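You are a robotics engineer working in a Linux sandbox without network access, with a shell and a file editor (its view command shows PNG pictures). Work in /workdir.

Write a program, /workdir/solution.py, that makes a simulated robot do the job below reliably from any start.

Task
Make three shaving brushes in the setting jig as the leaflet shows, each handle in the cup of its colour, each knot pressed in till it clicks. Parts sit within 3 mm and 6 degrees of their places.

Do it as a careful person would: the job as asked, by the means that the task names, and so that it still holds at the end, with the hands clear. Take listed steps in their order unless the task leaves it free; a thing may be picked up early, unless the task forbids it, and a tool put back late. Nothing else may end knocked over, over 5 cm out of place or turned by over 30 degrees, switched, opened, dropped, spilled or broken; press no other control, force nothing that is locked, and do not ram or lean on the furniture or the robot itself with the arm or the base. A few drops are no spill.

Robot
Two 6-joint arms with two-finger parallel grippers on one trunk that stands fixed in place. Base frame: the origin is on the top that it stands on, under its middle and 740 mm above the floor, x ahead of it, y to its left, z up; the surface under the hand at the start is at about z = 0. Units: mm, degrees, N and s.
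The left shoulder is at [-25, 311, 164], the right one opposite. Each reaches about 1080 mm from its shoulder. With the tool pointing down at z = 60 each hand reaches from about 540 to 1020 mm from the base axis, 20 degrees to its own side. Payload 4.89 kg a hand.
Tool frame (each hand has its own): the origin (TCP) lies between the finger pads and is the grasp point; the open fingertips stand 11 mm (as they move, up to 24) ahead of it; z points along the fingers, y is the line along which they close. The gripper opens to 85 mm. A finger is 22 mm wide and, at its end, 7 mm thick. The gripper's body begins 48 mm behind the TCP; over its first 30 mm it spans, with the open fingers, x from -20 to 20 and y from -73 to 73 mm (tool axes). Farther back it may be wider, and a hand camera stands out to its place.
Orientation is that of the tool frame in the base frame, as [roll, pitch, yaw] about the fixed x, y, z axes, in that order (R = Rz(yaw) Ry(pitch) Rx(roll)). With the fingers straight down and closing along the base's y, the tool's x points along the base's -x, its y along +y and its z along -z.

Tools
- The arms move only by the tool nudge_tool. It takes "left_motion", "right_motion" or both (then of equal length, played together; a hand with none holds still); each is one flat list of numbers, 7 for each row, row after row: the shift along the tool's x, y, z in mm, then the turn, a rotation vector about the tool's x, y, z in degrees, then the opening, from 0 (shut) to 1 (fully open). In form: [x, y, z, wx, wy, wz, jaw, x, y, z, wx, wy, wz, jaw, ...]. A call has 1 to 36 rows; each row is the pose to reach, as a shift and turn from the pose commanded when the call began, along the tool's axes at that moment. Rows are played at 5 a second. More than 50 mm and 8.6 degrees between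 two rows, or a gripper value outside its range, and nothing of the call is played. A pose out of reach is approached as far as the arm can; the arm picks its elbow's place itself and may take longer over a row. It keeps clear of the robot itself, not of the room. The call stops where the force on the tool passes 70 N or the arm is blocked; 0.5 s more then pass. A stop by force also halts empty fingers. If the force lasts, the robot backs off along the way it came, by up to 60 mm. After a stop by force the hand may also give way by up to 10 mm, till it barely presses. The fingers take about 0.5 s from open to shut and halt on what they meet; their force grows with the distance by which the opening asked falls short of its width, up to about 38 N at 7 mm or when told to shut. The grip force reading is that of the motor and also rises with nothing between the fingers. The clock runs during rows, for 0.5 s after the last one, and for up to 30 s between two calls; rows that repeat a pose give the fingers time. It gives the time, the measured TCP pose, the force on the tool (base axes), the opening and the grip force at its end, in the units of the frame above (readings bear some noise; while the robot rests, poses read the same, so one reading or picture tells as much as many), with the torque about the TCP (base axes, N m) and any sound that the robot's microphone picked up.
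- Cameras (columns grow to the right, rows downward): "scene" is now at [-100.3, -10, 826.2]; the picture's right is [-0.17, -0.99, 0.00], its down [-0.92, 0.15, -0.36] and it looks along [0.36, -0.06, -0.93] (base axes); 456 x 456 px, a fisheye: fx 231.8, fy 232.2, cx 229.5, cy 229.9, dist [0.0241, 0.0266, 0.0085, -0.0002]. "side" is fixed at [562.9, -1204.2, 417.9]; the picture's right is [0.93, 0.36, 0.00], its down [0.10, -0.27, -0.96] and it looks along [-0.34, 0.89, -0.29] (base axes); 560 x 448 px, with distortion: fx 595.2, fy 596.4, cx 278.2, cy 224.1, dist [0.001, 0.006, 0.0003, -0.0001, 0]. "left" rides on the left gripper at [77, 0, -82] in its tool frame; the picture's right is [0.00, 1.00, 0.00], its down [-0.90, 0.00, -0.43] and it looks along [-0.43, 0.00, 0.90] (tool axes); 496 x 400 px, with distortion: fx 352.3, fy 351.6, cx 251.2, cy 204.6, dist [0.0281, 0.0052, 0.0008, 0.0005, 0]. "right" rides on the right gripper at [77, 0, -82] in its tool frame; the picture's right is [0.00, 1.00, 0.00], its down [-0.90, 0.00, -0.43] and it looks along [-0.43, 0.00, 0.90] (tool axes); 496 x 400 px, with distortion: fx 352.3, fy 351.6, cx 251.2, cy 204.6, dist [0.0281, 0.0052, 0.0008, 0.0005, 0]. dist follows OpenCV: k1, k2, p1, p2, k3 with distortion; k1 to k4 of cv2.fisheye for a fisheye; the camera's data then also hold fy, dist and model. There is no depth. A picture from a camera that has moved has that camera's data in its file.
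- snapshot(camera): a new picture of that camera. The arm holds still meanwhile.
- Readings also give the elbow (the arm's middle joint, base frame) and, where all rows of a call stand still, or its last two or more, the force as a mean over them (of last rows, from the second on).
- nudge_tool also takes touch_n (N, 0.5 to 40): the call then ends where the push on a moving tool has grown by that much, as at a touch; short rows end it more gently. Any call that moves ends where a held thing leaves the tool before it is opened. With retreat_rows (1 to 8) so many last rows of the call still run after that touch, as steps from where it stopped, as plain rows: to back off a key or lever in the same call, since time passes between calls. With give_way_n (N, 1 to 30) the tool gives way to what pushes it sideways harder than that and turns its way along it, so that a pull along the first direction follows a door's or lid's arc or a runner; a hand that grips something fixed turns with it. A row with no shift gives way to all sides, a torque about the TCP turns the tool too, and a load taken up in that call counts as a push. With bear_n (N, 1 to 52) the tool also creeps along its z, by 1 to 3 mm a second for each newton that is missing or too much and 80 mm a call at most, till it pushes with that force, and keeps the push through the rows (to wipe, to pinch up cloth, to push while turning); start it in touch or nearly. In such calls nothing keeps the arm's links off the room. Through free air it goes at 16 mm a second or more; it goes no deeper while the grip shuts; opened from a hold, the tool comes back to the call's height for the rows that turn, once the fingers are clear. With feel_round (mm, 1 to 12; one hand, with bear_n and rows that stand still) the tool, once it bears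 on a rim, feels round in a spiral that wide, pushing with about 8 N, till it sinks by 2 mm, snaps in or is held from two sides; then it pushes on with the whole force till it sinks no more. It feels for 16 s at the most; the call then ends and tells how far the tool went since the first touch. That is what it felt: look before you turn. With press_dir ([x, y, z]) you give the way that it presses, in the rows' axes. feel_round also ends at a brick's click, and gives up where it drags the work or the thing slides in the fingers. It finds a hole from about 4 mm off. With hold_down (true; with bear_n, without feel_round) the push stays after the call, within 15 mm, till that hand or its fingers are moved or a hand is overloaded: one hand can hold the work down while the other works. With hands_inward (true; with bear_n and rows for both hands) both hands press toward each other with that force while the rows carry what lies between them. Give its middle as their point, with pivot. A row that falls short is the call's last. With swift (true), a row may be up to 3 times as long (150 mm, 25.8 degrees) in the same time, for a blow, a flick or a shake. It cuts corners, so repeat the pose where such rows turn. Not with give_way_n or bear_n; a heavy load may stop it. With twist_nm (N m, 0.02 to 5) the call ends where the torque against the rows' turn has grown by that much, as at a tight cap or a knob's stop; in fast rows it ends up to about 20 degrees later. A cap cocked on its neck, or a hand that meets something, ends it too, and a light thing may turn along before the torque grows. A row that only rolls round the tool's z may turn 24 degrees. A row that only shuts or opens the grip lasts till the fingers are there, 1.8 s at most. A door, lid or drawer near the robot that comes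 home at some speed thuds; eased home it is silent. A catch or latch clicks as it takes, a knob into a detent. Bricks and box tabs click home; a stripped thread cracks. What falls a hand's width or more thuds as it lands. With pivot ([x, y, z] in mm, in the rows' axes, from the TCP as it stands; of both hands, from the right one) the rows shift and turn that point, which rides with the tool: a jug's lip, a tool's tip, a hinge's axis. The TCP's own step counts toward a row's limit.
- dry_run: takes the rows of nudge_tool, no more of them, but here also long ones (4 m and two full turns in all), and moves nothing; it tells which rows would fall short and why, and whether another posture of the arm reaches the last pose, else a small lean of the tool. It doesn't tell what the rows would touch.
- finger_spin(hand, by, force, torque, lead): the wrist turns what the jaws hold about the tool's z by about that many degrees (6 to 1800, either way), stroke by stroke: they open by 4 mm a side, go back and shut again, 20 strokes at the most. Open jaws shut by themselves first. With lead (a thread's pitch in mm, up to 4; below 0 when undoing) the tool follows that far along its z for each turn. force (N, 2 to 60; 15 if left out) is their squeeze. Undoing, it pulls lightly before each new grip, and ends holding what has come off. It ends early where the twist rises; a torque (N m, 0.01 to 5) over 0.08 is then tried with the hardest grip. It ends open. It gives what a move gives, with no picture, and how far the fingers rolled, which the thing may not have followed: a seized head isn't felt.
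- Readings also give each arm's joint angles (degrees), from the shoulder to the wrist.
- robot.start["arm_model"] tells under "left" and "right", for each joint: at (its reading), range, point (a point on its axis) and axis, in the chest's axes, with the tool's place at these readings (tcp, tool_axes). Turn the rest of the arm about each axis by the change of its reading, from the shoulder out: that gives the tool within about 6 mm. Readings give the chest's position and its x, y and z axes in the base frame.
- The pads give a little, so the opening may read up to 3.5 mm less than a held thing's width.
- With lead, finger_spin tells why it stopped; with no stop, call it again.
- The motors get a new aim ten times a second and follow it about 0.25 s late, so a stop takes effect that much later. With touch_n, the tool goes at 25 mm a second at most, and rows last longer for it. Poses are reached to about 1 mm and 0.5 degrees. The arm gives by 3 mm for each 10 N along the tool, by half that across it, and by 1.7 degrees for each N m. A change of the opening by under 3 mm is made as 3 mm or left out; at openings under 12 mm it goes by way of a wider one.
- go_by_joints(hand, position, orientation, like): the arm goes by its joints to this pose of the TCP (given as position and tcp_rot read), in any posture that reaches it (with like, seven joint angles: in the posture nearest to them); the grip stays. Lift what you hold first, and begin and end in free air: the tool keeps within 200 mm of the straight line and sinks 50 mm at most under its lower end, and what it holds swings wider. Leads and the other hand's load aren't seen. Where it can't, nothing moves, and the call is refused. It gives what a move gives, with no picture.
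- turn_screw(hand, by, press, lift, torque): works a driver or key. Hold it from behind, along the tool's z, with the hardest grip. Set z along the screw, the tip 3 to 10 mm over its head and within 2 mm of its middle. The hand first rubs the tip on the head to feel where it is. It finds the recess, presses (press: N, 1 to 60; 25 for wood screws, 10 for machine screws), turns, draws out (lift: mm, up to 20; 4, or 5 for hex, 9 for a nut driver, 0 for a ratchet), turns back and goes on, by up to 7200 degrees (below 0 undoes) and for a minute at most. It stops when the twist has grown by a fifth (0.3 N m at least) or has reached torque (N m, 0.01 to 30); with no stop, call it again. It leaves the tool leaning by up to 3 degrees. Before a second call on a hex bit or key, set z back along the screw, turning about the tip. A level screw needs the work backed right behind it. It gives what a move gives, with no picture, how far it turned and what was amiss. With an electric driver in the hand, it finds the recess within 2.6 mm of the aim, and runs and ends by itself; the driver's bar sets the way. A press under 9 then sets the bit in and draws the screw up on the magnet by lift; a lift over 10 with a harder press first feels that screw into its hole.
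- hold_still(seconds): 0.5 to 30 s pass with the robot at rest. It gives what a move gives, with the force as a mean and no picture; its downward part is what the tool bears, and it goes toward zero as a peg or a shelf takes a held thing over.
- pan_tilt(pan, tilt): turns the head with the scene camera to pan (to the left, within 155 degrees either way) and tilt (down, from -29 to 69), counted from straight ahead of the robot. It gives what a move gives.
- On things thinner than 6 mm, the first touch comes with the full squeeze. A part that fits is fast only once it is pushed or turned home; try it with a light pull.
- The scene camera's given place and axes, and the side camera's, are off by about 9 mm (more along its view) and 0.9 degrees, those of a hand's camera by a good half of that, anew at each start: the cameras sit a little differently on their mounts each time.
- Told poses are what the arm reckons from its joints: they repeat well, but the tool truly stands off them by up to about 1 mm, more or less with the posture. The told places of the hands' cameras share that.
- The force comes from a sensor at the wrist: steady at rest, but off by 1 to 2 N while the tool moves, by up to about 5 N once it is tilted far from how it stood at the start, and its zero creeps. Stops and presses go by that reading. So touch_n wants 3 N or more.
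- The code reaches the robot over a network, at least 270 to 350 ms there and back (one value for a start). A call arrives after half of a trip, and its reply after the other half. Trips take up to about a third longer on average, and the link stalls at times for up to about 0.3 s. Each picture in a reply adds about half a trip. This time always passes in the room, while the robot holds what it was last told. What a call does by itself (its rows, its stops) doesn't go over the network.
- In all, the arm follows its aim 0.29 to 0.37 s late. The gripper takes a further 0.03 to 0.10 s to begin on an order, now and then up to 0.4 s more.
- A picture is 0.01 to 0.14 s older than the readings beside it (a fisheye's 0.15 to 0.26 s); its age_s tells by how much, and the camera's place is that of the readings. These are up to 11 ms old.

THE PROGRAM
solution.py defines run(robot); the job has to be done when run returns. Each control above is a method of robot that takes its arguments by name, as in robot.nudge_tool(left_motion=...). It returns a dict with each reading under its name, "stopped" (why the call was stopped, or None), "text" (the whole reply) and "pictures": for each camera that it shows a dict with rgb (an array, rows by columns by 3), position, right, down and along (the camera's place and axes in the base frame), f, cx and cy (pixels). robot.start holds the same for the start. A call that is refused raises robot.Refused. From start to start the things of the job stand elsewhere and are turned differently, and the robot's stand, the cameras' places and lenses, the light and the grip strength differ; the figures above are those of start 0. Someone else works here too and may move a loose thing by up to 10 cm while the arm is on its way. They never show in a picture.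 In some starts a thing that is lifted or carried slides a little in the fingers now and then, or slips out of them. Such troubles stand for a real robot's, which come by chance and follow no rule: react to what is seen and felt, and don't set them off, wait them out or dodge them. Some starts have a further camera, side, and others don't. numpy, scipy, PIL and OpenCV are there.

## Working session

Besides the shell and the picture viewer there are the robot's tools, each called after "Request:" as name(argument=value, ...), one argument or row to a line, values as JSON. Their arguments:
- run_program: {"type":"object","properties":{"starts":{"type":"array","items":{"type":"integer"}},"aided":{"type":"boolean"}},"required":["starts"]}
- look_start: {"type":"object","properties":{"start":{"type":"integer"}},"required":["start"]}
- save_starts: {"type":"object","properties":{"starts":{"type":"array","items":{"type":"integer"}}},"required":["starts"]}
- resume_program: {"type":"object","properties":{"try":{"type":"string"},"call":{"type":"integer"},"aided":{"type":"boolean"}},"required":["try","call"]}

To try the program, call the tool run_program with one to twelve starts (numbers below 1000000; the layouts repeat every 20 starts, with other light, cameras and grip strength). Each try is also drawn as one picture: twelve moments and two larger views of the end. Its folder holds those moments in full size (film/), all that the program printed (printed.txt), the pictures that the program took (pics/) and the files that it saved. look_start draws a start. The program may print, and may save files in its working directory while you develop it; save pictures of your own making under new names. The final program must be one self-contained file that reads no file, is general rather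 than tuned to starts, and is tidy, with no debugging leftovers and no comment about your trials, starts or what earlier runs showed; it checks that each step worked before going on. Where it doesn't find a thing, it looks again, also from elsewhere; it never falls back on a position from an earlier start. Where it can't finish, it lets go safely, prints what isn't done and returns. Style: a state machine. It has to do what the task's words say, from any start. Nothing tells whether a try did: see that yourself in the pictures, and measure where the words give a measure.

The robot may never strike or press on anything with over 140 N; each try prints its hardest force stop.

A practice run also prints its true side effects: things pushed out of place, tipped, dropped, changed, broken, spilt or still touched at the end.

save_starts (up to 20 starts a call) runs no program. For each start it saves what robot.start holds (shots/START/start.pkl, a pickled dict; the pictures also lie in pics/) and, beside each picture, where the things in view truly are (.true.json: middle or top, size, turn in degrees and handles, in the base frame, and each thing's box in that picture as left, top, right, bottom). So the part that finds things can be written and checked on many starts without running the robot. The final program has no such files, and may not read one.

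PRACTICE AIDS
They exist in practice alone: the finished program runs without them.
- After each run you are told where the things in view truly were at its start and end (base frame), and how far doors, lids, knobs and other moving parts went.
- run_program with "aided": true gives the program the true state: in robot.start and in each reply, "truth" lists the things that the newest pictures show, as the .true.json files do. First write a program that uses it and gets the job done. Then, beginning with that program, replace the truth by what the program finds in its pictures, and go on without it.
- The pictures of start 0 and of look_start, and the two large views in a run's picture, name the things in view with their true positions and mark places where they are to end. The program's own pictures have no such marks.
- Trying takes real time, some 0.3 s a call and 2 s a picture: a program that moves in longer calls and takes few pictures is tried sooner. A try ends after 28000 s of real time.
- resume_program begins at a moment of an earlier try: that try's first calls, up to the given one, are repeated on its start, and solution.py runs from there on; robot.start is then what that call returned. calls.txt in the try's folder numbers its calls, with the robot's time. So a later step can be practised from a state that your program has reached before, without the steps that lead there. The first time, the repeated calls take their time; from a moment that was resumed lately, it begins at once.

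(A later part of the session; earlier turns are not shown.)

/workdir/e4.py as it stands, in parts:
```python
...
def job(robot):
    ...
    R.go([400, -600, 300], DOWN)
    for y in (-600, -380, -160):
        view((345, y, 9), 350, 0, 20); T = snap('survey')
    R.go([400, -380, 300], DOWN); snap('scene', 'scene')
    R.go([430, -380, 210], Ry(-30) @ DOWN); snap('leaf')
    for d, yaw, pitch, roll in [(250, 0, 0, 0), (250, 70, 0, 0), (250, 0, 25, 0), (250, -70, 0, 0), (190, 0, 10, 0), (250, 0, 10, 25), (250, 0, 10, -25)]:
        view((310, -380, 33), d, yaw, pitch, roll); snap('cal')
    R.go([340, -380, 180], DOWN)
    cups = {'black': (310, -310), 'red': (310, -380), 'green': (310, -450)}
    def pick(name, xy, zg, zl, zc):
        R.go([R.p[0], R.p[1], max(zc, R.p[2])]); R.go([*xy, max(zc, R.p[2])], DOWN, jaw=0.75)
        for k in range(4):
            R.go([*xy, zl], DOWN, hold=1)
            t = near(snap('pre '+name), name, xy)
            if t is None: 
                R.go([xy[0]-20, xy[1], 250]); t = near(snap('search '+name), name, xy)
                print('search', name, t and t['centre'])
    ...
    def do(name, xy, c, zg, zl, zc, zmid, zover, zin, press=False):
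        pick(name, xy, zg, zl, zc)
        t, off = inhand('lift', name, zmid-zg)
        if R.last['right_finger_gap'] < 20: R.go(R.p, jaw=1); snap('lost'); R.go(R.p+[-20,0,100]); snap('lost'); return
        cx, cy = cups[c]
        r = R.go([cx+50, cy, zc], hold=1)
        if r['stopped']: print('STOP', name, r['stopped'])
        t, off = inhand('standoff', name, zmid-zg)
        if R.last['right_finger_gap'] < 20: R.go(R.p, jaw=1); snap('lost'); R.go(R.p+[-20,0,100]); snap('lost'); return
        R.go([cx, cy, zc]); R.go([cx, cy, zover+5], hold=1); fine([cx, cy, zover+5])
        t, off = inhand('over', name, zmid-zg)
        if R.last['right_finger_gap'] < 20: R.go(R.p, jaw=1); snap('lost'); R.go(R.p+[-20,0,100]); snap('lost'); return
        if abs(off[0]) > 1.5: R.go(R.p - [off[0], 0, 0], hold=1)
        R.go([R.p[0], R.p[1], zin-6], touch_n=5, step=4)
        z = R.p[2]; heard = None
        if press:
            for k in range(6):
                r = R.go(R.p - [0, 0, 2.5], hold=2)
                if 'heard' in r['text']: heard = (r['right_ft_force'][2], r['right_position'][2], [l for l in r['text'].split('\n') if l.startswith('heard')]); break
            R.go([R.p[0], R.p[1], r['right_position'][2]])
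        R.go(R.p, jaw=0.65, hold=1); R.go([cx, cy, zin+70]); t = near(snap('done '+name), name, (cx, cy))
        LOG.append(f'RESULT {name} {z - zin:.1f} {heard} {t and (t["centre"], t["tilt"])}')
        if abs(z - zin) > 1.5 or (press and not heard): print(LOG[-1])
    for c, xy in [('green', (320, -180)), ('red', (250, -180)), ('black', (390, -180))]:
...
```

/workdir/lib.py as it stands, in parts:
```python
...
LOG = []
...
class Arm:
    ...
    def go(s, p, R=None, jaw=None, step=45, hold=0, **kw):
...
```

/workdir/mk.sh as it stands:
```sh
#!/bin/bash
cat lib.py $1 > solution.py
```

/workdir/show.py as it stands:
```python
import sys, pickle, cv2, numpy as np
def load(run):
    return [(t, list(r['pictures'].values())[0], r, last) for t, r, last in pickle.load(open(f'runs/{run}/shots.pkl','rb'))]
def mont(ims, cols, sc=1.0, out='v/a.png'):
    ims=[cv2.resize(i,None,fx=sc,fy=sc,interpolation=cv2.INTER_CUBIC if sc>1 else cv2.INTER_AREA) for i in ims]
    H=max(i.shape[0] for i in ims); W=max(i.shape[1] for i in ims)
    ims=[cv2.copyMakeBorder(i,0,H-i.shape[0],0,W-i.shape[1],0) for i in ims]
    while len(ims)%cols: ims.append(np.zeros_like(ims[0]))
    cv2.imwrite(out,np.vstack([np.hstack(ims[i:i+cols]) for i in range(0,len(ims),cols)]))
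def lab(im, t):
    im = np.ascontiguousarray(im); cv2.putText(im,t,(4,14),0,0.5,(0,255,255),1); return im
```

```bash
cd /workdir; python3 - <<'E'
import re
for s,n in ((1,'black handle'),(2,'red handle')):
    t=None
    for l in open(f'runs/005_start{s}/log.txt'):
        if l.startswith('go'): t=l[:45]
        elif l.startswith('SNAP'):
            m=re.search(r"\('%s', (\[[^]]*\])"%n,l)
            c=m and m.group(1)
            if c and c!=globals().get('last'): print(s,t,l[:30],c); last=c
E
sed -i "s/'black': (310, -310), 'red': (310, -380), 'green': (310, -450)/'black': (310, -300), 'red': (310, -380), 'green': (310, -460)/" e4.py
python3 - <<'E'
s=open('/workdir/e4.py').read()
s=s.replace("if abs(off[0]) > 1.5: R.go(R.p - [off[0], 0, 0], hold=1)","""k = 2.5 if press else 1.0
        if np.abs(off[:2]).max() > 1.2: R.go(R.p - [off[0]*k, off[1]*k, 0], hold=1)""")
s=s.replace("        if press:\n","        if press and z - zin < 6:\n")
s=s.replace("if abs(z - zin) > 1.5 or (press and not heard): print(LOG[-1])","if t is None or t['tilt'] > 1 or abs(t['centre'][2] - (zmid + zin - zg)) > 2.5 or (press and not heard): print(LOG[-1])")
open('/workdir/e4.py','w').write(s)
E
./mk.sh e4.py
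```

```text
1 go [ 356.  -600.   254.1] t=7.0 p=[356.4, -59 SNAP survey [('black handle',  [390.0, -180.0, 37.0]
1 go [ 390 -180  120] t=101.0 p=[390.2, -180.4, SNAP pre black handle [('black [460.0, -119.0, 37.0]
1 go [ 460. -119.  140.] t=114.2 p=[459.3, -119 SNAP lift black handle [('blac [459.0, -119.0, 125.0]
1 go [ 360 -310  140] t=116.8 p=[358.9, -309.2, SNAP standoff black handle [(' [359.0, -310.0, 125.0]
1 go [ 310.9 -311.    87. ] t=121.5 p=[310.2, - SNAP over black handle [('blac [310.0, -311.0, 71.0]
1 go [ 310 -310  134] t=126.8 p=[309.8, -310.1, SNAP done black handle [('blac [314.0, -285.0, 47.0]
1 go [ 320. -105.  125.] t=170.7 p=[319.1, -105 SNAP lift brass collar [('blac [314.0, -286.0, 47.0]
1 go [ 310 -310  158] t=215.1 p=[309.8, -309.9, SNAP done brass collar [('blac [314.0, -284.0, 47.0]
2 go [ 356.  -600.   254.1] t=6.7 p=[356.3, -59 SNAP survey [('black handle',  [250.0, -180.0, 37.0]
2 go [ 250 -180  120] t=72.7 p=[249.2, -179.7,  SNAP pre red handle [('black h [229.0, -266.0, 37.0]
2 go [ 229. -266.  140.] t=83.6 p=[228.5, -265. SNAP lift red handle [('black  [229.0, -265.0, 105.0]
2 go [ 360 -380  140] t=86.1 p=[359.4, -380.7,  SNAP standoff red handle [('bl [360.0, -380.0, 105.0]
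2 go [ 310.6 -380.    87. ] t=90.8 p=[310.3, -3 SNAP over red handle [('black  [311.0, -380.0, 53.0]
2 go [ 310 -380  134] t=95.8 p=[310.1, -380.0,  SNAP done red handle [('black  [310.0, -380.0, 49.0]
2 go [ 310 -450  158] t=149.4 p=[309.4, -449.9, SNAP done brass collar [('blac [310.0, -379.0, 49.0]
2 go [ 310.  -310.   195.7] t=251.7 p=[309.8, - SNAP done white bristle knot [ [311.0, -379.0, 49.0]
2 go [ 310.  -380.   195.7] t=286.4 p=[309.9, - SNAP done brown bristle knot [ [309.0, -380.0, 49.0]
2 go [ 310.  -450.   195.7] t=326.9 p=[309.3, - SNAP done black bristle knot [ [310.0, -380.0, 49.0]
```

Request:
run_program(
  starts=[9,10,11,12,13,14,15,16,17,18,19,20],
  aided=true,
)

```text
start 9: the program ran to its end; ended at 323 s after 223 calls; force stops 0; side effects: none; picture: runs/007_start9/film.png
truly, at the start (base frame, mm): black handle middle [390.0, -180.0, 37.0], turned -90.0 degrees; brass collar middle [250.0, -105.0, 14.0], turned -90.0 degrees; red handle middle [250.0, -180.0, 37.0], turned -90.0 degrees; brass collar middle [320.0, -105.0, 14.0], turned -90.0 degrees; green handle middle [320.0, -180.0, 37.0], turned -90.0 degrees; brass collar middle [390.0, -105.0, 14.0], turned -90.0 degrees; white bristle knot middle [320.0, -595.0, 42.0], turned -90.0 degrees; brown bristle knot middle [390.0, -595.0, 42.0], turned -90.0 degrees; black bristle knot middle [250.0, -595.0, 42.0], turned -90.0 degrees; setting jig middle [310.0, -380.0, 21.0], turned -90.0 degrees; shaving brush kit board middle [335.0, -380.0, 11.0], turned -90.0 degrees; leaflet middle [617.0, -376.0, 133.0], turned -90.0 degrees
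truly, at the end (base frame, mm): black handle middle [310.0, -300.0, 49.0], turned -90.0 degrees; brass collar middle [309.0, -460.0, 70.0], turned -88.0 degrees; red handle middle [310.0, -380.0, 49.0], turned -90.0 degrees; brass collar middle [309.0, -380.0, 70.0], turned -90.0 degrees; green handle middle [309.0, -460.0, 49.0], turned -90.0 degrees; brass collar middle [310.0, -299.0, 70.0], turned -90.0 degrees; white bristle knot middle [310.0, -300.0, 98.0], turned -90.0 degrees; brown bristle knot middle [310.0, -380.0, 98.0], turned -90.0 degrees; black bristle knot middle [309.0, -460.0, 98.0], turned -90.0 degrees; setting jig middle [310.0, -380.0, 21.0], turned -90.0 degrees; shaving brush kit board middle [335.0, -380.0, 11.0], turned -90.0 degrees; leaflet middle [617.0, -376.0, 133.0], turned -90.0 degrees
SLIP standoff brass collar [ 0.4 -0.1 -5. ] 0 33.6 141.5
SLIP over brass collar [ 0.2 -0.1 -5. ] 0 33.6 147.6

start 10: the program ran to its end; ended at 331 s after 220 calls; force stops 0; side effects: none; picture: runs/007_start10/film.png
truly, at the start (base frame, mm): black handle middle [390.0, -180.0, 37.0], turned -90.0 degrees; brass collar middle [250.0, -105.0, 14.0], turned -90.0 degrees; red handle middle [250.0, -180.0, 37.0], turned -90.0 degrees; brass collar middle [320.0, -105.0, 14.0], turned -90.0 degrees; green handle middle [320.0, -180.0, 37.0], turned -90.0 degrees; brass collar middle [390.0, -105.0, 14.0], turned -90.0 degrees; white bristle knot middle [320.0, -595.0, 42.0], turned -90.0 degrees; brown bristle knot middle [390.0, -595.0, 42.0], turned -90.0 degrees; black bristle knot middle [250.0, -595.0, 42.0], turned -90.0 degrees; blue work t-shirt middle [107.0, -1003.0, 44.0], its own corners (two of the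 hem, then the upper outer ends) [[116.0, -1097.0, 3.0], [89.0, -993.0, 2.0], [236.0, -1084.0, 12.0], [48.0, -1072.0, 1.0]], the middle of its top edge [140.0, -893.0, 5.0], 12% lying open; leaflet middle [612.0, -390.0, 133.0], turned -89.0 degrees
truly, at the end (base frame, mm): black handle middle [310.0, -300.0, 49.0], turned -90.0 degrees; brass collar middle [310.0, -459.0, 70.0], turned -90.0 degrees; red handle middle [310.0, -379.0, 49.0], turned -90.0 degrees; brass collar middle [309.0, -379.0, 70.0], turned -90.0 degrees; green handle middle [310.0, -459.0, 49.0], turned -90.0 degrees; brass collar middle [309.0, -301.0, 70.0], turned -90.0 degrees; white bristle knot middle [310.0, -300.0, 98.0], turned -90.0 degrees; brown bristle knot middle [309.0, -379.0, 100.0], turned -90.0 degrees; black bristle knot middle [310.0, -459.0, 98.0], turned -90.0 degrees; setting jig middle [310.0, -380.0, 21.0], turned -90.0 degrees; shaving brush kit board middle [335.0, -380.0, 11.0], turned -90.0 degrees; leaflet middle [612.0, -390.0, 133.0], turned -89.0 degrees
RESULT brown bristle knot 8.6 None ([309.0, -379.0, 100.0], 0)

start 11: the program ran to its end; ended at 331 s after 229 calls; force stops 0; side effects: none; picture: runs/007_start11/film.png
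truly, at the start (base frame, mm): black handle middle [390.0, -180.0, 37.0], turned -90.0 degrees; brass collar middle [250.0, -105.0, 14.0], turned -90.0 degrees; red handle middle [250.0, -180.0, 37.0], turned -90.0 degrees; brass collar middle [320.0, -105.0, 14.0], turned -90.0 degrees; green handle middle [320.0, -180.0, 37.0], turned -90.0 degrees; brass collar middle [390.0, -105.0, 14.0], turned -90.0 degrees; white bristle knot middle [320.0, -595.0, 42.0], turned -90.0 degrees; brown bristle knot middle [390.0, -595.0, 42.0], turned -90.0 degrees; black bristle knot middle [250.0, -595.0, 42.0], turned -90.0 degrees; blue work t-shirt middle [107.0, -1003.0, 44.0], its own corners (two of the hem, then the upper outer ends) [[116.0, -1097.0, 3.0], [89.0, -993.0, 2.0], [236.0, -1084.0, 12.0], [48.0, -1072.0, 1.0]], the middle of its top edge [140.0, -893.0, 5.0], 12% lying open
truly, at the end (base frame, mm): black handle middle [310.0, -300.0, 49.0], turned -90.0 degrees; brass collar middle [310.0, -460.0, 70.0], turned -90.0 degrees; red handle middle [310.0, -380.0, 49.0], turned -90.0 degrees; brass collar middle [310.0, -380.0, 70.0], turned -90.0 degrees; green handle middle [310.0, -459.0, 49.0], turned -90.0 degrees; brass collar middle [309.0, -300.0, 70.0], turned -90.0 degrees; white bristle knot middle [310.0, -300.0, 98.0], turned -90.0 degrees; brown bristle knot middle [310.0, -380.0, 98.0], turned -90.0 degrees; black bristle knot middle [310.0, -459.0, 98.0], turned -90.0 degrees; setting jig middle [310.0, -380.0, 21.0], turned -90.0 degrees; shaving brush kit board middle [335.0, -380.0, 11.0], turned -90.0 degrees; leaflet middle [605.0, -347.0, 133.0], turned -91.0 degrees

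start 12: the program ran to its end; ended at 305 s after 214 calls; force stops 0; side effects: none; picture: runs/007_start12/film.png
truly, at the start (base frame, mm): black handle middle [390.0, -180.0, 37.0], turned -90.0 degrees; brass collar middle [250.0, -105.0, 14.0], turned -90.0 degrees; red handle middle [250.0, -180.0, 37.0], turned -90.0 degrees; brass collar middle [320.0, -105.0, 14.0], turned -90.0 degrees; green handle middle [320.0, -180.0, 37.0], turned -90.0 degrees; brass collar middle [390.0, -105.0, 14.0], turned -90.0 degrees; white bristle knot middle [320.0, -595.0, 42.0], turned -90.0 degrees; brown bristle knot middle [390.0, -595.0, 42.0], turned -90.0 degrees; black bristle knot middle [250.0, -595.0, 42.0], turned -90.0 degrees; blue work t-shirt middle [107.0, -1003.0, 44.0], its own corners (two of the hem, then the upper outer ends) [[116.0, -1097.0, 3.0], [89.0, -993.0, 2.0], [236.0, -1084.0, 12.0], [48.0, -1072.0, 1.0]], the middle of its top edge [140.0, -893.0, 5.0], 12% lying open; leaflet middle [615.0, -395.0, 133.0], turned -90.0 degrees
truly, at the end (base frame, mm): black handle middle [310.0, -300.0, 49.0], turned -90.0 degrees; brass collar middle [310.0, -461.0, 70.0], turned -88.0 degrees; red handle middle [311.0, -380.0, 49.0], turned -90.0 degrees; brass collar middle [310.0, -380.0, 70.0], turned -90.0 degrees; green handle middle [310.0, -461.0, 49.0], turned -90.0 degrees; brass collar middle [310.0, -300.0, 70.0], turned -89.0 degrees; white bristle knot middle [310.0, -300.0, 100.0], turned -82.0 degrees; brown bristle knot middle [312.0, -386.0, 102.0], turned -108.0 degrees; black bristle knot middle [310.0, -461.0, 98.0], turned -90.0 degrees; setting jig middle [310.0, -380.0, 21.0], turned -90.0 degrees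; shaving brush kit board middle [335.0, -380.0, 11.0], turned -90.0 degrees; leaflet middle [615.0, -395.0, 133.0], turned -90.0 degrees
SLIP lift brass collar [ 1.  -0.3 -2.3] 0 33.5 140.6
SLIP standoff brass collar [ 0.2 -0.3 -2.5] 0 33.5 144.0
SLIP over brass collar [ 0.6  0.1 -2.9] 0 33.5 149.9
SLIP lift white bristle knot [-0.3  1.1 -0.3] 5 35.1 227.5
SLIP standoff white bristle knot [1.  1.2 0. ] 5 35.1 230.5
SLIP over white bristle knot [0.3 1.1 0.6] 5 35.1 233.7
RESULT white bristle knot 9.1 None ([310.0, -300.0, 100.0], 0)
SLIP over brown bristle knot [0.  0.7 0.9] 3 34.3 261.7
RESULT brown bristle knot 7.8 None ([312.0, -386.0, 102.0], 12)

start 13: the program ran to its end; ended at 319 s after 227 calls; force stops 0; side effects: none; picture: runs/007_start13/film.png
truly, at the start (base frame, mm): black handle middle [390.0, -180.0, 37.0], turned -90.0 degrees; brass collar middle [250.0, -105.0, 14.0], turned -90.0 degrees; red handle middle [250.0, -180.0, 37.0], turned -90.0 degrees; brass collar middle [320.0, -105.0, 14.0], turned -90.0 degrees; green handle middle [320.0, -180.0, 37.0], turned -90.0 degrees; brass collar middle [390.0, -105.0, 14.0], turned -90.0 degrees; white bristle knot middle [320.0, -595.0, 42.0], turned -90.0 degrees; brown bristle knot middle [390.0, -595.0, 42.0], turned -90.0 degrees; black bristle knot middle [250.0, -595.0, 42.0], turned -90.0 degrees; setting jig middle [310.0, -380.0, 21.0], turned -90.0 degrees; shaving brush kit board middle [335.0, -380.0, 11.0], turned -90.0 degrees; leaflet middle [612.0, -361.0, 133.0], turned -88.0 degrees
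truly, at the end (base frame, mm): black handle middle [338.0, -176.0, 26.0], turned -96.0 degrees; brass collar middle [310.0, -300.0, 26.0], turned -89.0 degrees; red handle middle [310.0, -380.0, 49.0], turned -90.0 degrees; brass collar middle [311.0, -460.0, 70.0], turned -89.0 degrees; green handle middle [311.0, -460.0, 49.0], turned -89.0 degrees; brass collar middle [310.0, -379.0, 70.0], turned -90.0 degrees; white bristle knot middle [309.0, -301.0, 54.0], turned -90.0 degrees; brown bristle knot middle [310.0, -380.0, 98.0], turned -90.0 degrees; black bristle knot middle [311.0, -461.0, 100.0], turned -89.0 degrees; setting jig middle [310.0, -380.0, 21.0], turned -90.0 degrees; shaving brush kit board middle [335.0, -380.0, 11.0], turned -90.0 degrees; leaflet middle [612.0, -361.0, 133.0], turned -88.0 degrees
SLIP standoff red handle [ 0.  -0.4 -2.1] 1 33.5 85.3
SLIP lift black handle [-52.5   4.5 -99. ] 90 31.2 110.1
STOP black handle stopped in row 1 (right hand): the held thing left the tool; the commanded pose is now the measured one
SLIP standoff black handle [-50.1  12.9 -98.9] 90 0.0 111.5
MOVED brass collar (250, -105) [320.0, -105.0, 14.0] 0 121.0
MOVED brass collar (320, -105) [390.0, -105.0, 14.0] 0 151.7
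MOVED brass collar (390, -105) [310.0, -32.0, 14.0] 0 179.5
RESULT brass collar -5.6 None ([310.0, -300.0, 26.0], 0)
RESULT white bristle knot -5.5 None ([309.0, -301.0, 54.0], 0)
SLIP over black bristle knot [-0.1 -2.4  1.8] 6 35.2 298.0
RESULT black bristle knot -0.7 None ([311.0, -461.0, 100.0], 0)

start 14: the program ran to its end; ended at 334 s after 228 calls; force stops 0; side effects: none; picture: runs/007_start14/film.png
truly, at the start (base frame, mm): black handle middle [390.0, -180.0, 37.0], turned -90.0 degrees; brass collar middle [250.0, -105.0, 14.0], turned -90.0 degrees; red handle middle [250.0, -180.0, 37.0], turned -90.0 degrees; brass collar middle [320.0, -105.0, 14.0], turned -90.0 degrees; green handle middle [320.0, -180.0, 37.0], turned -90.0 degrees; brass collar middle [390.0, -105.0, 14.0], turned -90.0 degrees; white bristle knot middle [320.0, -595.0, 42.0], turned -90.0 degrees; brown bristle knot middle [390.0, -595.0, 42.0], turned -90.0 degrees; black bristle knot middle [250.0, -595.0, 42.0], turned -90.0 degrees; blue work t-shirt middle [107.0, -1003.0, 44.0], its own corners (two of the hem, then the upper outer ends) [[116.0, -1097.0, 3.0], [89.0, -993.0, 2.0], [236.0, -1084.0, 12.0], [48.0, -1072.0, 1.0]], the middle of its top edge [140.0, -893.0, 5.0], 12% lying open
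truly, at the end (base frame, mm): black handle middle [310.0, -300.0, 49.0], turned -90.0 degrees; brass collar middle [309.0, -460.0, 70.0], turned -89.0 degrees; red handle middle [311.0, -380.0, 49.0], turned -90.0 degrees; brass collar middle [311.0, -380.0, 70.0], turned -90.0 degrees; green handle middle [309.0, -460.0, 49.0], turned -90.0 degrees; brass collar middle [310.0, -300.0, 70.0], turned -89.0 degrees; white bristle knot middle [310.0, -300.0, 98.0], turned -90.0 degrees; brown bristle knot middle [311.0, -380.0, 98.0], turned -90.0 degrees; black bristle knot middle [309.0, -460.0, 98.0], turned -90.0 degrees; setting jig middle [310.0, -380.0, 21.0], turned -90.0 degrees; shaving brush kit board middle [335.0, -380.0, 11.0], turned -90.0 degrees; leaflet middle [610.0, -406.0, 133.0], turned -89.0 degrees

start 15: the program ran to its end; ended at 321 s after 225 calls; force stops 0; side effects: none; picture: runs/007_start15/film.png
truly, at the start (base frame, mm): black handle middle [390.0, -180.0, 37.0], turned -90.0 degrees; brass collar middle [250.0, -105.0, 14.0], turned -90.0 degrees; red handle middle [250.0, -180.0, 37.0], turned -90.0 degrees; brass collar middle [320.0, -105.0, 14.0], turned -90.0 degrees; green handle middle [320.0, -180.0, 37.0], turned -90.0 degrees; brass collar middle [390.0, -105.0, 14.0], turned -90.0 degrees; white bristle knot middle [320.0, -595.0, 42.0], turned -90.0 degrees; brown bristle knot middle [390.0, -595.0, 42.0], turned -90.0 degrees; black bristle knot middle [250.0, -595.0, 42.0], turned -90.0 degrees; blue work t-shirt middle [107.0, -1003.0, 44.0], its own corners (two of the hem, then the upper outer ends) [[116.0, -1097.0, 3.0], [89.0, -993.0, 2.0], [236.0, -1084.0, 12.0], [48.0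, -1072.0, 1.0]], the middle of its top edge [140.0, -893.0, 5.0], 12% lying open
truly, at the end (base frame, mm): black handle middle [310.0, -300.0, 49.0], turned -90.0 degrees; brass collar middle [309.0, -459.0, 70.0], turned -89.0 degrees; red handle middle [310.0, -379.0, 49.0], turned -90.0 degrees; brass collar middle [311.0, -380.0, 70.0], turned -89.0 degrees; green handle middle [310.0, -459.0, 49.0], turned -90.0 degrees; brass collar middle [310.0, -299.0, 70.0], turned -90.0 degrees; white bristle knot middle [310.0, -300.0, 98.0], turned -90.0 degrees; brown bristle knot middle [310.0, -379.0, 98.0], turned -90.0 degrees; black bristle knot middle [310.0, -459.0, 98.0], turned -90.0 degrees; setting jig middle [310.0, -380.0, 21.0], turned -90.0 degrees; shaving brush kit board middle [335.0, -380.0, 11.0], turned -90.0 degrees; leaflet middle [608.0, -359.0, 133.0], turned -88.0 degrees
SLIP lift red handle [ 0.8  0.7 -2.4] 0 33.6 83.4

start 16: the program ran to its end; ended at 314 s after 223 calls; force stops 0; side effects: none; picture: runs/007_start16/film.png
truly, at the start (base frame, mm): black handle middle [390.0, -180.0, 37.0], turned -90.0 degrees; brass collar middle [250.0, -105.0, 14.0], turned -90.0 degrees; red handle middle [250.0, -180.0, 37.0], turned -90.0 degrees; brass collar middle [320.0, -105.0, 14.0], turned -90.0 degrees; green handle middle [320.0, -180.0, 37.0], turned -90.0 degrees; brass collar middle [390.0, -105.0, 14.0], turned -90.0 degrees; white bristle knot middle [320.0, -595.0, 42.0], turned -90.0 degrees; brown bristle knot middle [390.0, -595.0, 42.0], turned -90.0 degrees; black bristle knot middle [250.0, -595.0, 42.0], turned -90.0 degrees; leaflet middle [613.0, -401.0, 133.0], turned -89.0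 degrees; setting jig middle [310.0, -380.0, 21.0], turned -90.0 degrees; shaving brush kit board middle [335.0, -380.0, 11.0], turned -90.0 degrees; blue work t-shirt middle [107.0, -1003.0, 44.0], its own corners (two of the hem, then the upper outer ends) [[116.0, -1097.0, 3.0], [89.0, -993.0, 2.0], [236.0, -1084.0, 12.0], [48.0, -1072.0, 1.0]], the middle of its top edge [140.0, -893.0, 5.0], 12% lying open
truly, at the end (base frame, mm): black handle middle [310.0, -300.0, 49.0], turned -90.0 degrees; brass collar middle [309.0, -460.0, 70.0], turned -89.0 degrees; red handle middle [310.0, -379.0, 49.0], turned -90.0 degrees; brass collar middle [310.0, -379.0, 70.0], turned -90.0 degrees; green handle middle [310.0, -460.0, 49.0], turned -85.0 degrees; brass collar middle [311.0, -300.0, 70.0], turned -89.0 degrees; white bristle knot middle [310.0, -300.0, 98.0], turned -90.0 degrees; brown bristle knot middle [310.0, -379.0, 98.0], turned -90.0 degrees; black bristle knot middle [310.0, -460.0, 98.0], turned -90.0 degrees; setting jig middle [310.0, -380.0, 21.0], turned -90.0 degrees; shaving brush kit board middle [335.0, -380.0, 11.0], turned -90.0 degrees; leaflet middle [613.0, -401.0, 133.0], turned -89.0 degrees
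SLIP over brass collar [-1.1  0.2 -2.1] 0 33.5 145.6

start 17: the program ran to its end; ended at 336 s after 222 calls; force stops 0; side effects: none; picture: runs/007_start17/film.png
truly, at the start (base frame, mm): black handle middle [390.0, -180.0, 37.0], turned -90.0 degrees; brass collar middle [250.0, -105.0, 14.0], turned -90.0 degrees; red handle middle [250.0, -180.0, 37.0], turned -90.0 degrees; brass collar middle [320.0, -105.0, 14.0], turned -90.0 degrees; green handle middle [320.0, -180.0, 37.0], turned -90.0 degrees; brass collar middle [390.0, -105.0, 14.0], turned -90.0 degrees; white bristle knot middle [320.0, -595.0, 42.0], turned -90.0 degrees; brown bristle knot middle [390.0, -595.0, 42.0], turned -90.0 degrees; black bristle knot middle [250.0, -595.0, 42.0], turned -90.0 degrees; blue work t-shirt middle [107.0, -1003.0, 44.0], its own corners (two of the hem, then the upper outer ends) [[116.0, -1097.0, 3.0], [89.0, -993.0, 2.0], [236.0, -1084.0, 12.0], [48.0, -1072.0, 1.0]], the middle of its top edge [140.0, -893.0, 5.0], 12% lying open
truly, at the end (base frame, mm): black handle middle [310.0, -299.0, 49.0], turned -90.0 degrees; brass collar middle [309.0, -460.0, 70.0], turned -90.0 degrees; red handle middle [310.0, -380.0, 49.0], turned -90.0 degrees; brass collar middle [310.0, -380.0, 70.0], turned -89.0 degrees; green handle middle [309.0, -460.0, 49.0], turned -90.0 degrees; brass collar middle [310.0, -299.0, 70.0], turned -90.0 degrees; white bristle knot middle [310.0, -299.0, 98.0], turned -90.0 degrees; brown bristle knot middle [310.0, -380.0, 98.0], turned -90.0 degrees; black bristle knot middle [309.0, -460.0, 98.0], turned -90.0 degrees; setting jig middle [310.0, -380.0, 21.0], turned -90.0 degrees; shaving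 brush kit board middle [335.0, -380.0, 11.0], turned -90.0 degrees; leaflet middle [600.0, -380.0, 133.0], turned -90.0 degrees

start 18: the program ran to its end; ended at 317 s after 226 calls; force stops 0; side effects: none; picture: runs/007_start18/film.png
truly, at the start (base frame, mm): black handle middle [390.0, -180.0, 37.0], turned -90.0 degrees; brass collar middle [250.0, -105.0, 14.0], turned -90.0 degrees; red handle middle [250.0, -180.0, 37.0], turned -90.0 degrees; brass collar middle [320.0, -105.0, 14.0], turned -90.0 degrees; green handle middle [320.0, -180.0, 37.0], turned -90.0 degrees; brass collar middle [390.0, -105.0, 14.0], turned -90.0 degrees; white bristle knot middle [320.0, -595.0, 42.0], turned -90.0 degrees; brown bristle knot middle [390.0, -595.0, 42.0], turned -90.0 degrees; black bristle knot middle [250.0, -595.0, 42.0], turned -90.0 degrees; setting jig middle [310.0, -380.0, 21.0], turned -90.0 degrees; shaving brush kit board middle [335.0, -380.0, 11.0], turned -90.0 degrees; leaflet middle [600.0, -380.0, 133.0], turned -90.0 degrees
truly, at the end (base frame, mm): black handle middle [310.0, -299.0, 49.0], turned -90.0 degrees; brass collar middle [310.0, -460.0, 70.0], turned -90.0 degrees; red handle middle [310.0, -380.0, 49.0], turned -90.0 degrees; brass collar middle [310.0, -380.0, 70.0], turned -89.0 degrees; green handle middle [310.0, -460.0, 49.0], turned -90.0 degrees; brass collar middle [309.0, -299.0, 70.0], turned -90.0 degrees; white bristle knot middle [310.0, -299.0, 98.0], turned -90.0 degrees; brown bristle knot middle [310.0, -380.0, 98.0], turned -90.0 degrees; black bristle knot middle [310.0, -460.0, 98.0], turned -90.0 degrees; setting jig middle [310.0, -380.0, 21.0], turned -90.0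 degrees; shaving brush kit board middle [335.0, -380.0, 11.0], turned -90.0 degrees; leaflet middle [600.0, -380.0, 133.0], turned -90.0 degrees

start 19: the program ran to its end; ended at 328 s after 219 calls; force stops 0; side effects: none; picture: runs/007_start19/film.png
truly, at the start (base frame, mm): black handle middle [390.0, -180.0, 37.0], turned -90.0 degrees; brass collar middle [250.0, -105.0, 14.0], turned -90.0 degrees; red handle middle [250.0, -180.0, 37.0], turned -90.0 degrees; brass collar middle [320.0, -105.0, 14.0], turned -90.0 degrees; green handle middle [320.0, -180.0, 37.0], turned -90.0 degrees; brass collar middle [390.0, -105.0, 14.0], turned -90.0 degrees; white bristle knot middle [320.0, -595.0, 42.0], turned -90.0 degrees; brown bristle knot middle [390.0, -595.0, 42.0], turned -90.0 degrees; black bristle knot middle [250.0, -595.0, 42.0], turned -90.0 degrees; blue work t-shirt middle [107.0, -1003.0, 44.0], its own corners (two of the hem, then the upper outer ends) [[116.0, -1097.0, 3.0], [89.0, -993.0, 2.0], [236.0, -1084.0, 12.0], [48.0, -1072.0, 1.0]], the middle of its top edge [140.0, -893.0, 5.0], 12% lying open; leaflet middle [600.0, -380.0, 133.0], turned -90.0 degrees
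truly, at the end (base frame, mm): black handle middle [310.0, -299.0, 49.0], turned -90.0 degrees; brass collar middle [310.0, -461.0, 70.0], turned -89.0 degrees; red handle middle [311.0, -380.0, 49.0], turned -84.0 degrees; brass collar middle [310.0, -380.0, 70.0], turned -89.0 degrees; green handle middle [310.0, -461.0, 49.0], turned -90.0 degrees; brass collar middle [311.0, -299.0, 70.0], turned -89.0 degrees; white bristle knot middle [310.0, -299.0, 98.0], turned -90.0 degrees; brown bristle knot middle [311.0, -380.0, 98.0], turned -90.0 degrees; black bristle knot middle [310.0, -461.0, 98.0], turned -90.0 degrees; setting jig middle [310.0, -380.0, 21.0], turned -90.0 degrees; shaving brush kit board middle [335.0, -380.0, 11.0], turned -90.0 degrees; leaflet middle [600.0, -380.0, 133.0], turned -90.0 degrees
MOVED red handle (250, -180) [210.0, -141.0, 37.0] 0 75.6

start 20: the program ran to its end; ended at 328 s after 226 calls; force stops 0; side effects: none; picture: runs/007_start20/film.png
truly, at the start (base frame, mm): black handle middle [390.0, -180.0, 37.0], turned -90.0 degrees; brass collar middle [250.0, -105.0, 14.0], turned -90.0 degrees; red handle middle [250.0, -180.0, 37.0], turned -90.0 degrees; brass collar middle [320.0, -105.0, 14.0], turned -90.0 degrees; green handle middle [320.0, -180.0, 37.0], turned -90.0 degrees; brass collar middle [390.0, -105.0, 14.0], turned -90.0 degrees; white bristle knot middle [320.0, -595.0, 42.0], turned -90.0 degrees; brown bristle knot middle [390.0, -595.0, 42.0], turned -90.0 degrees; black bristle knot middle [250.0, -595.0, 42.0], turned -90.0 degrees; leaflet middle [610.0, -345.0, 133.0], turned -91.0 degrees; setting jig middle [310.0, -380.0, 21.0], turned -90.0 degrees; shaving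 brush kit board middle [335.0, -380.0, 11.0], turned -90.0 degrees
truly, at the end (base frame, mm): black handle middle [310.0, -300.0, 49.0], turned -90.0 degrees; brass collar middle [310.0, -460.0, 70.0], turned -89.0 degrees; red handle middle [310.0, -380.0, 49.0], turned -90.0 degrees; brass collar middle [310.0, -380.0, 70.0], turned -90.0 degrees; green handle middle [309.0, -460.0, 49.0], turned -92.0 degrees; brass collar middle [310.0, -300.0, 70.0], turned -90.0 degrees; white bristle knot middle [310.0, -300.0, 98.0], turned -90.0 degrees; brown bristle knot middle [310.0, -380.0, 98.0], turned -90.0 degrees; black bristle knot middle [309.0, -460.0, 98.0], turned -90.0 degrees; setting jig middle [310.0, -380.0, 21.0], turned -90.0 degrees; shaving brush kit board middle [335.0, -380.0, 11.0], turned -90.0 degrees; leaflet middle [610.0, -345.0, 133.0], turned -91.0 degrees
MOVED green handle (320, -180) [347.0, -193.0, 37.0] 0 47.2
```

```bash
cd /workdir; python3 -c "
from show import *
import glob
runs=[r.split('/')[1] for r in sorted(glob.glob('runs/005_*')+glob.glob('runs/007_*'))]
ims=[]
for run in runs:
    for t,p,r,l in load(run):
        if t=='leaf': ims.append(lab(p['rgb'][::-1,::-1,::-1][110:330],run))
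mont(ims,5,0.75)
a=cv2.imread('shots/0/pics/000_side.png')[:220,30:300]; b=cv2.imread('shots/4/pics/000_side.png')[:220,:270]; c=cv2.imread('shots/6/pics/000_side.png')[:220,200:470]; d=cv2.imread('shots/8/pics/000_side.png')[20:240,60:330]
t=cv2.resize(np.hstack([a,b,c,d]),None,fx=1.72,fy=1.72); m=cv2.imread('v/a.png'); cv2.imwrite('v/a.png',np.vstack([m[:,:t.shape[1]],t]))
"
```

```text
(no output)
```

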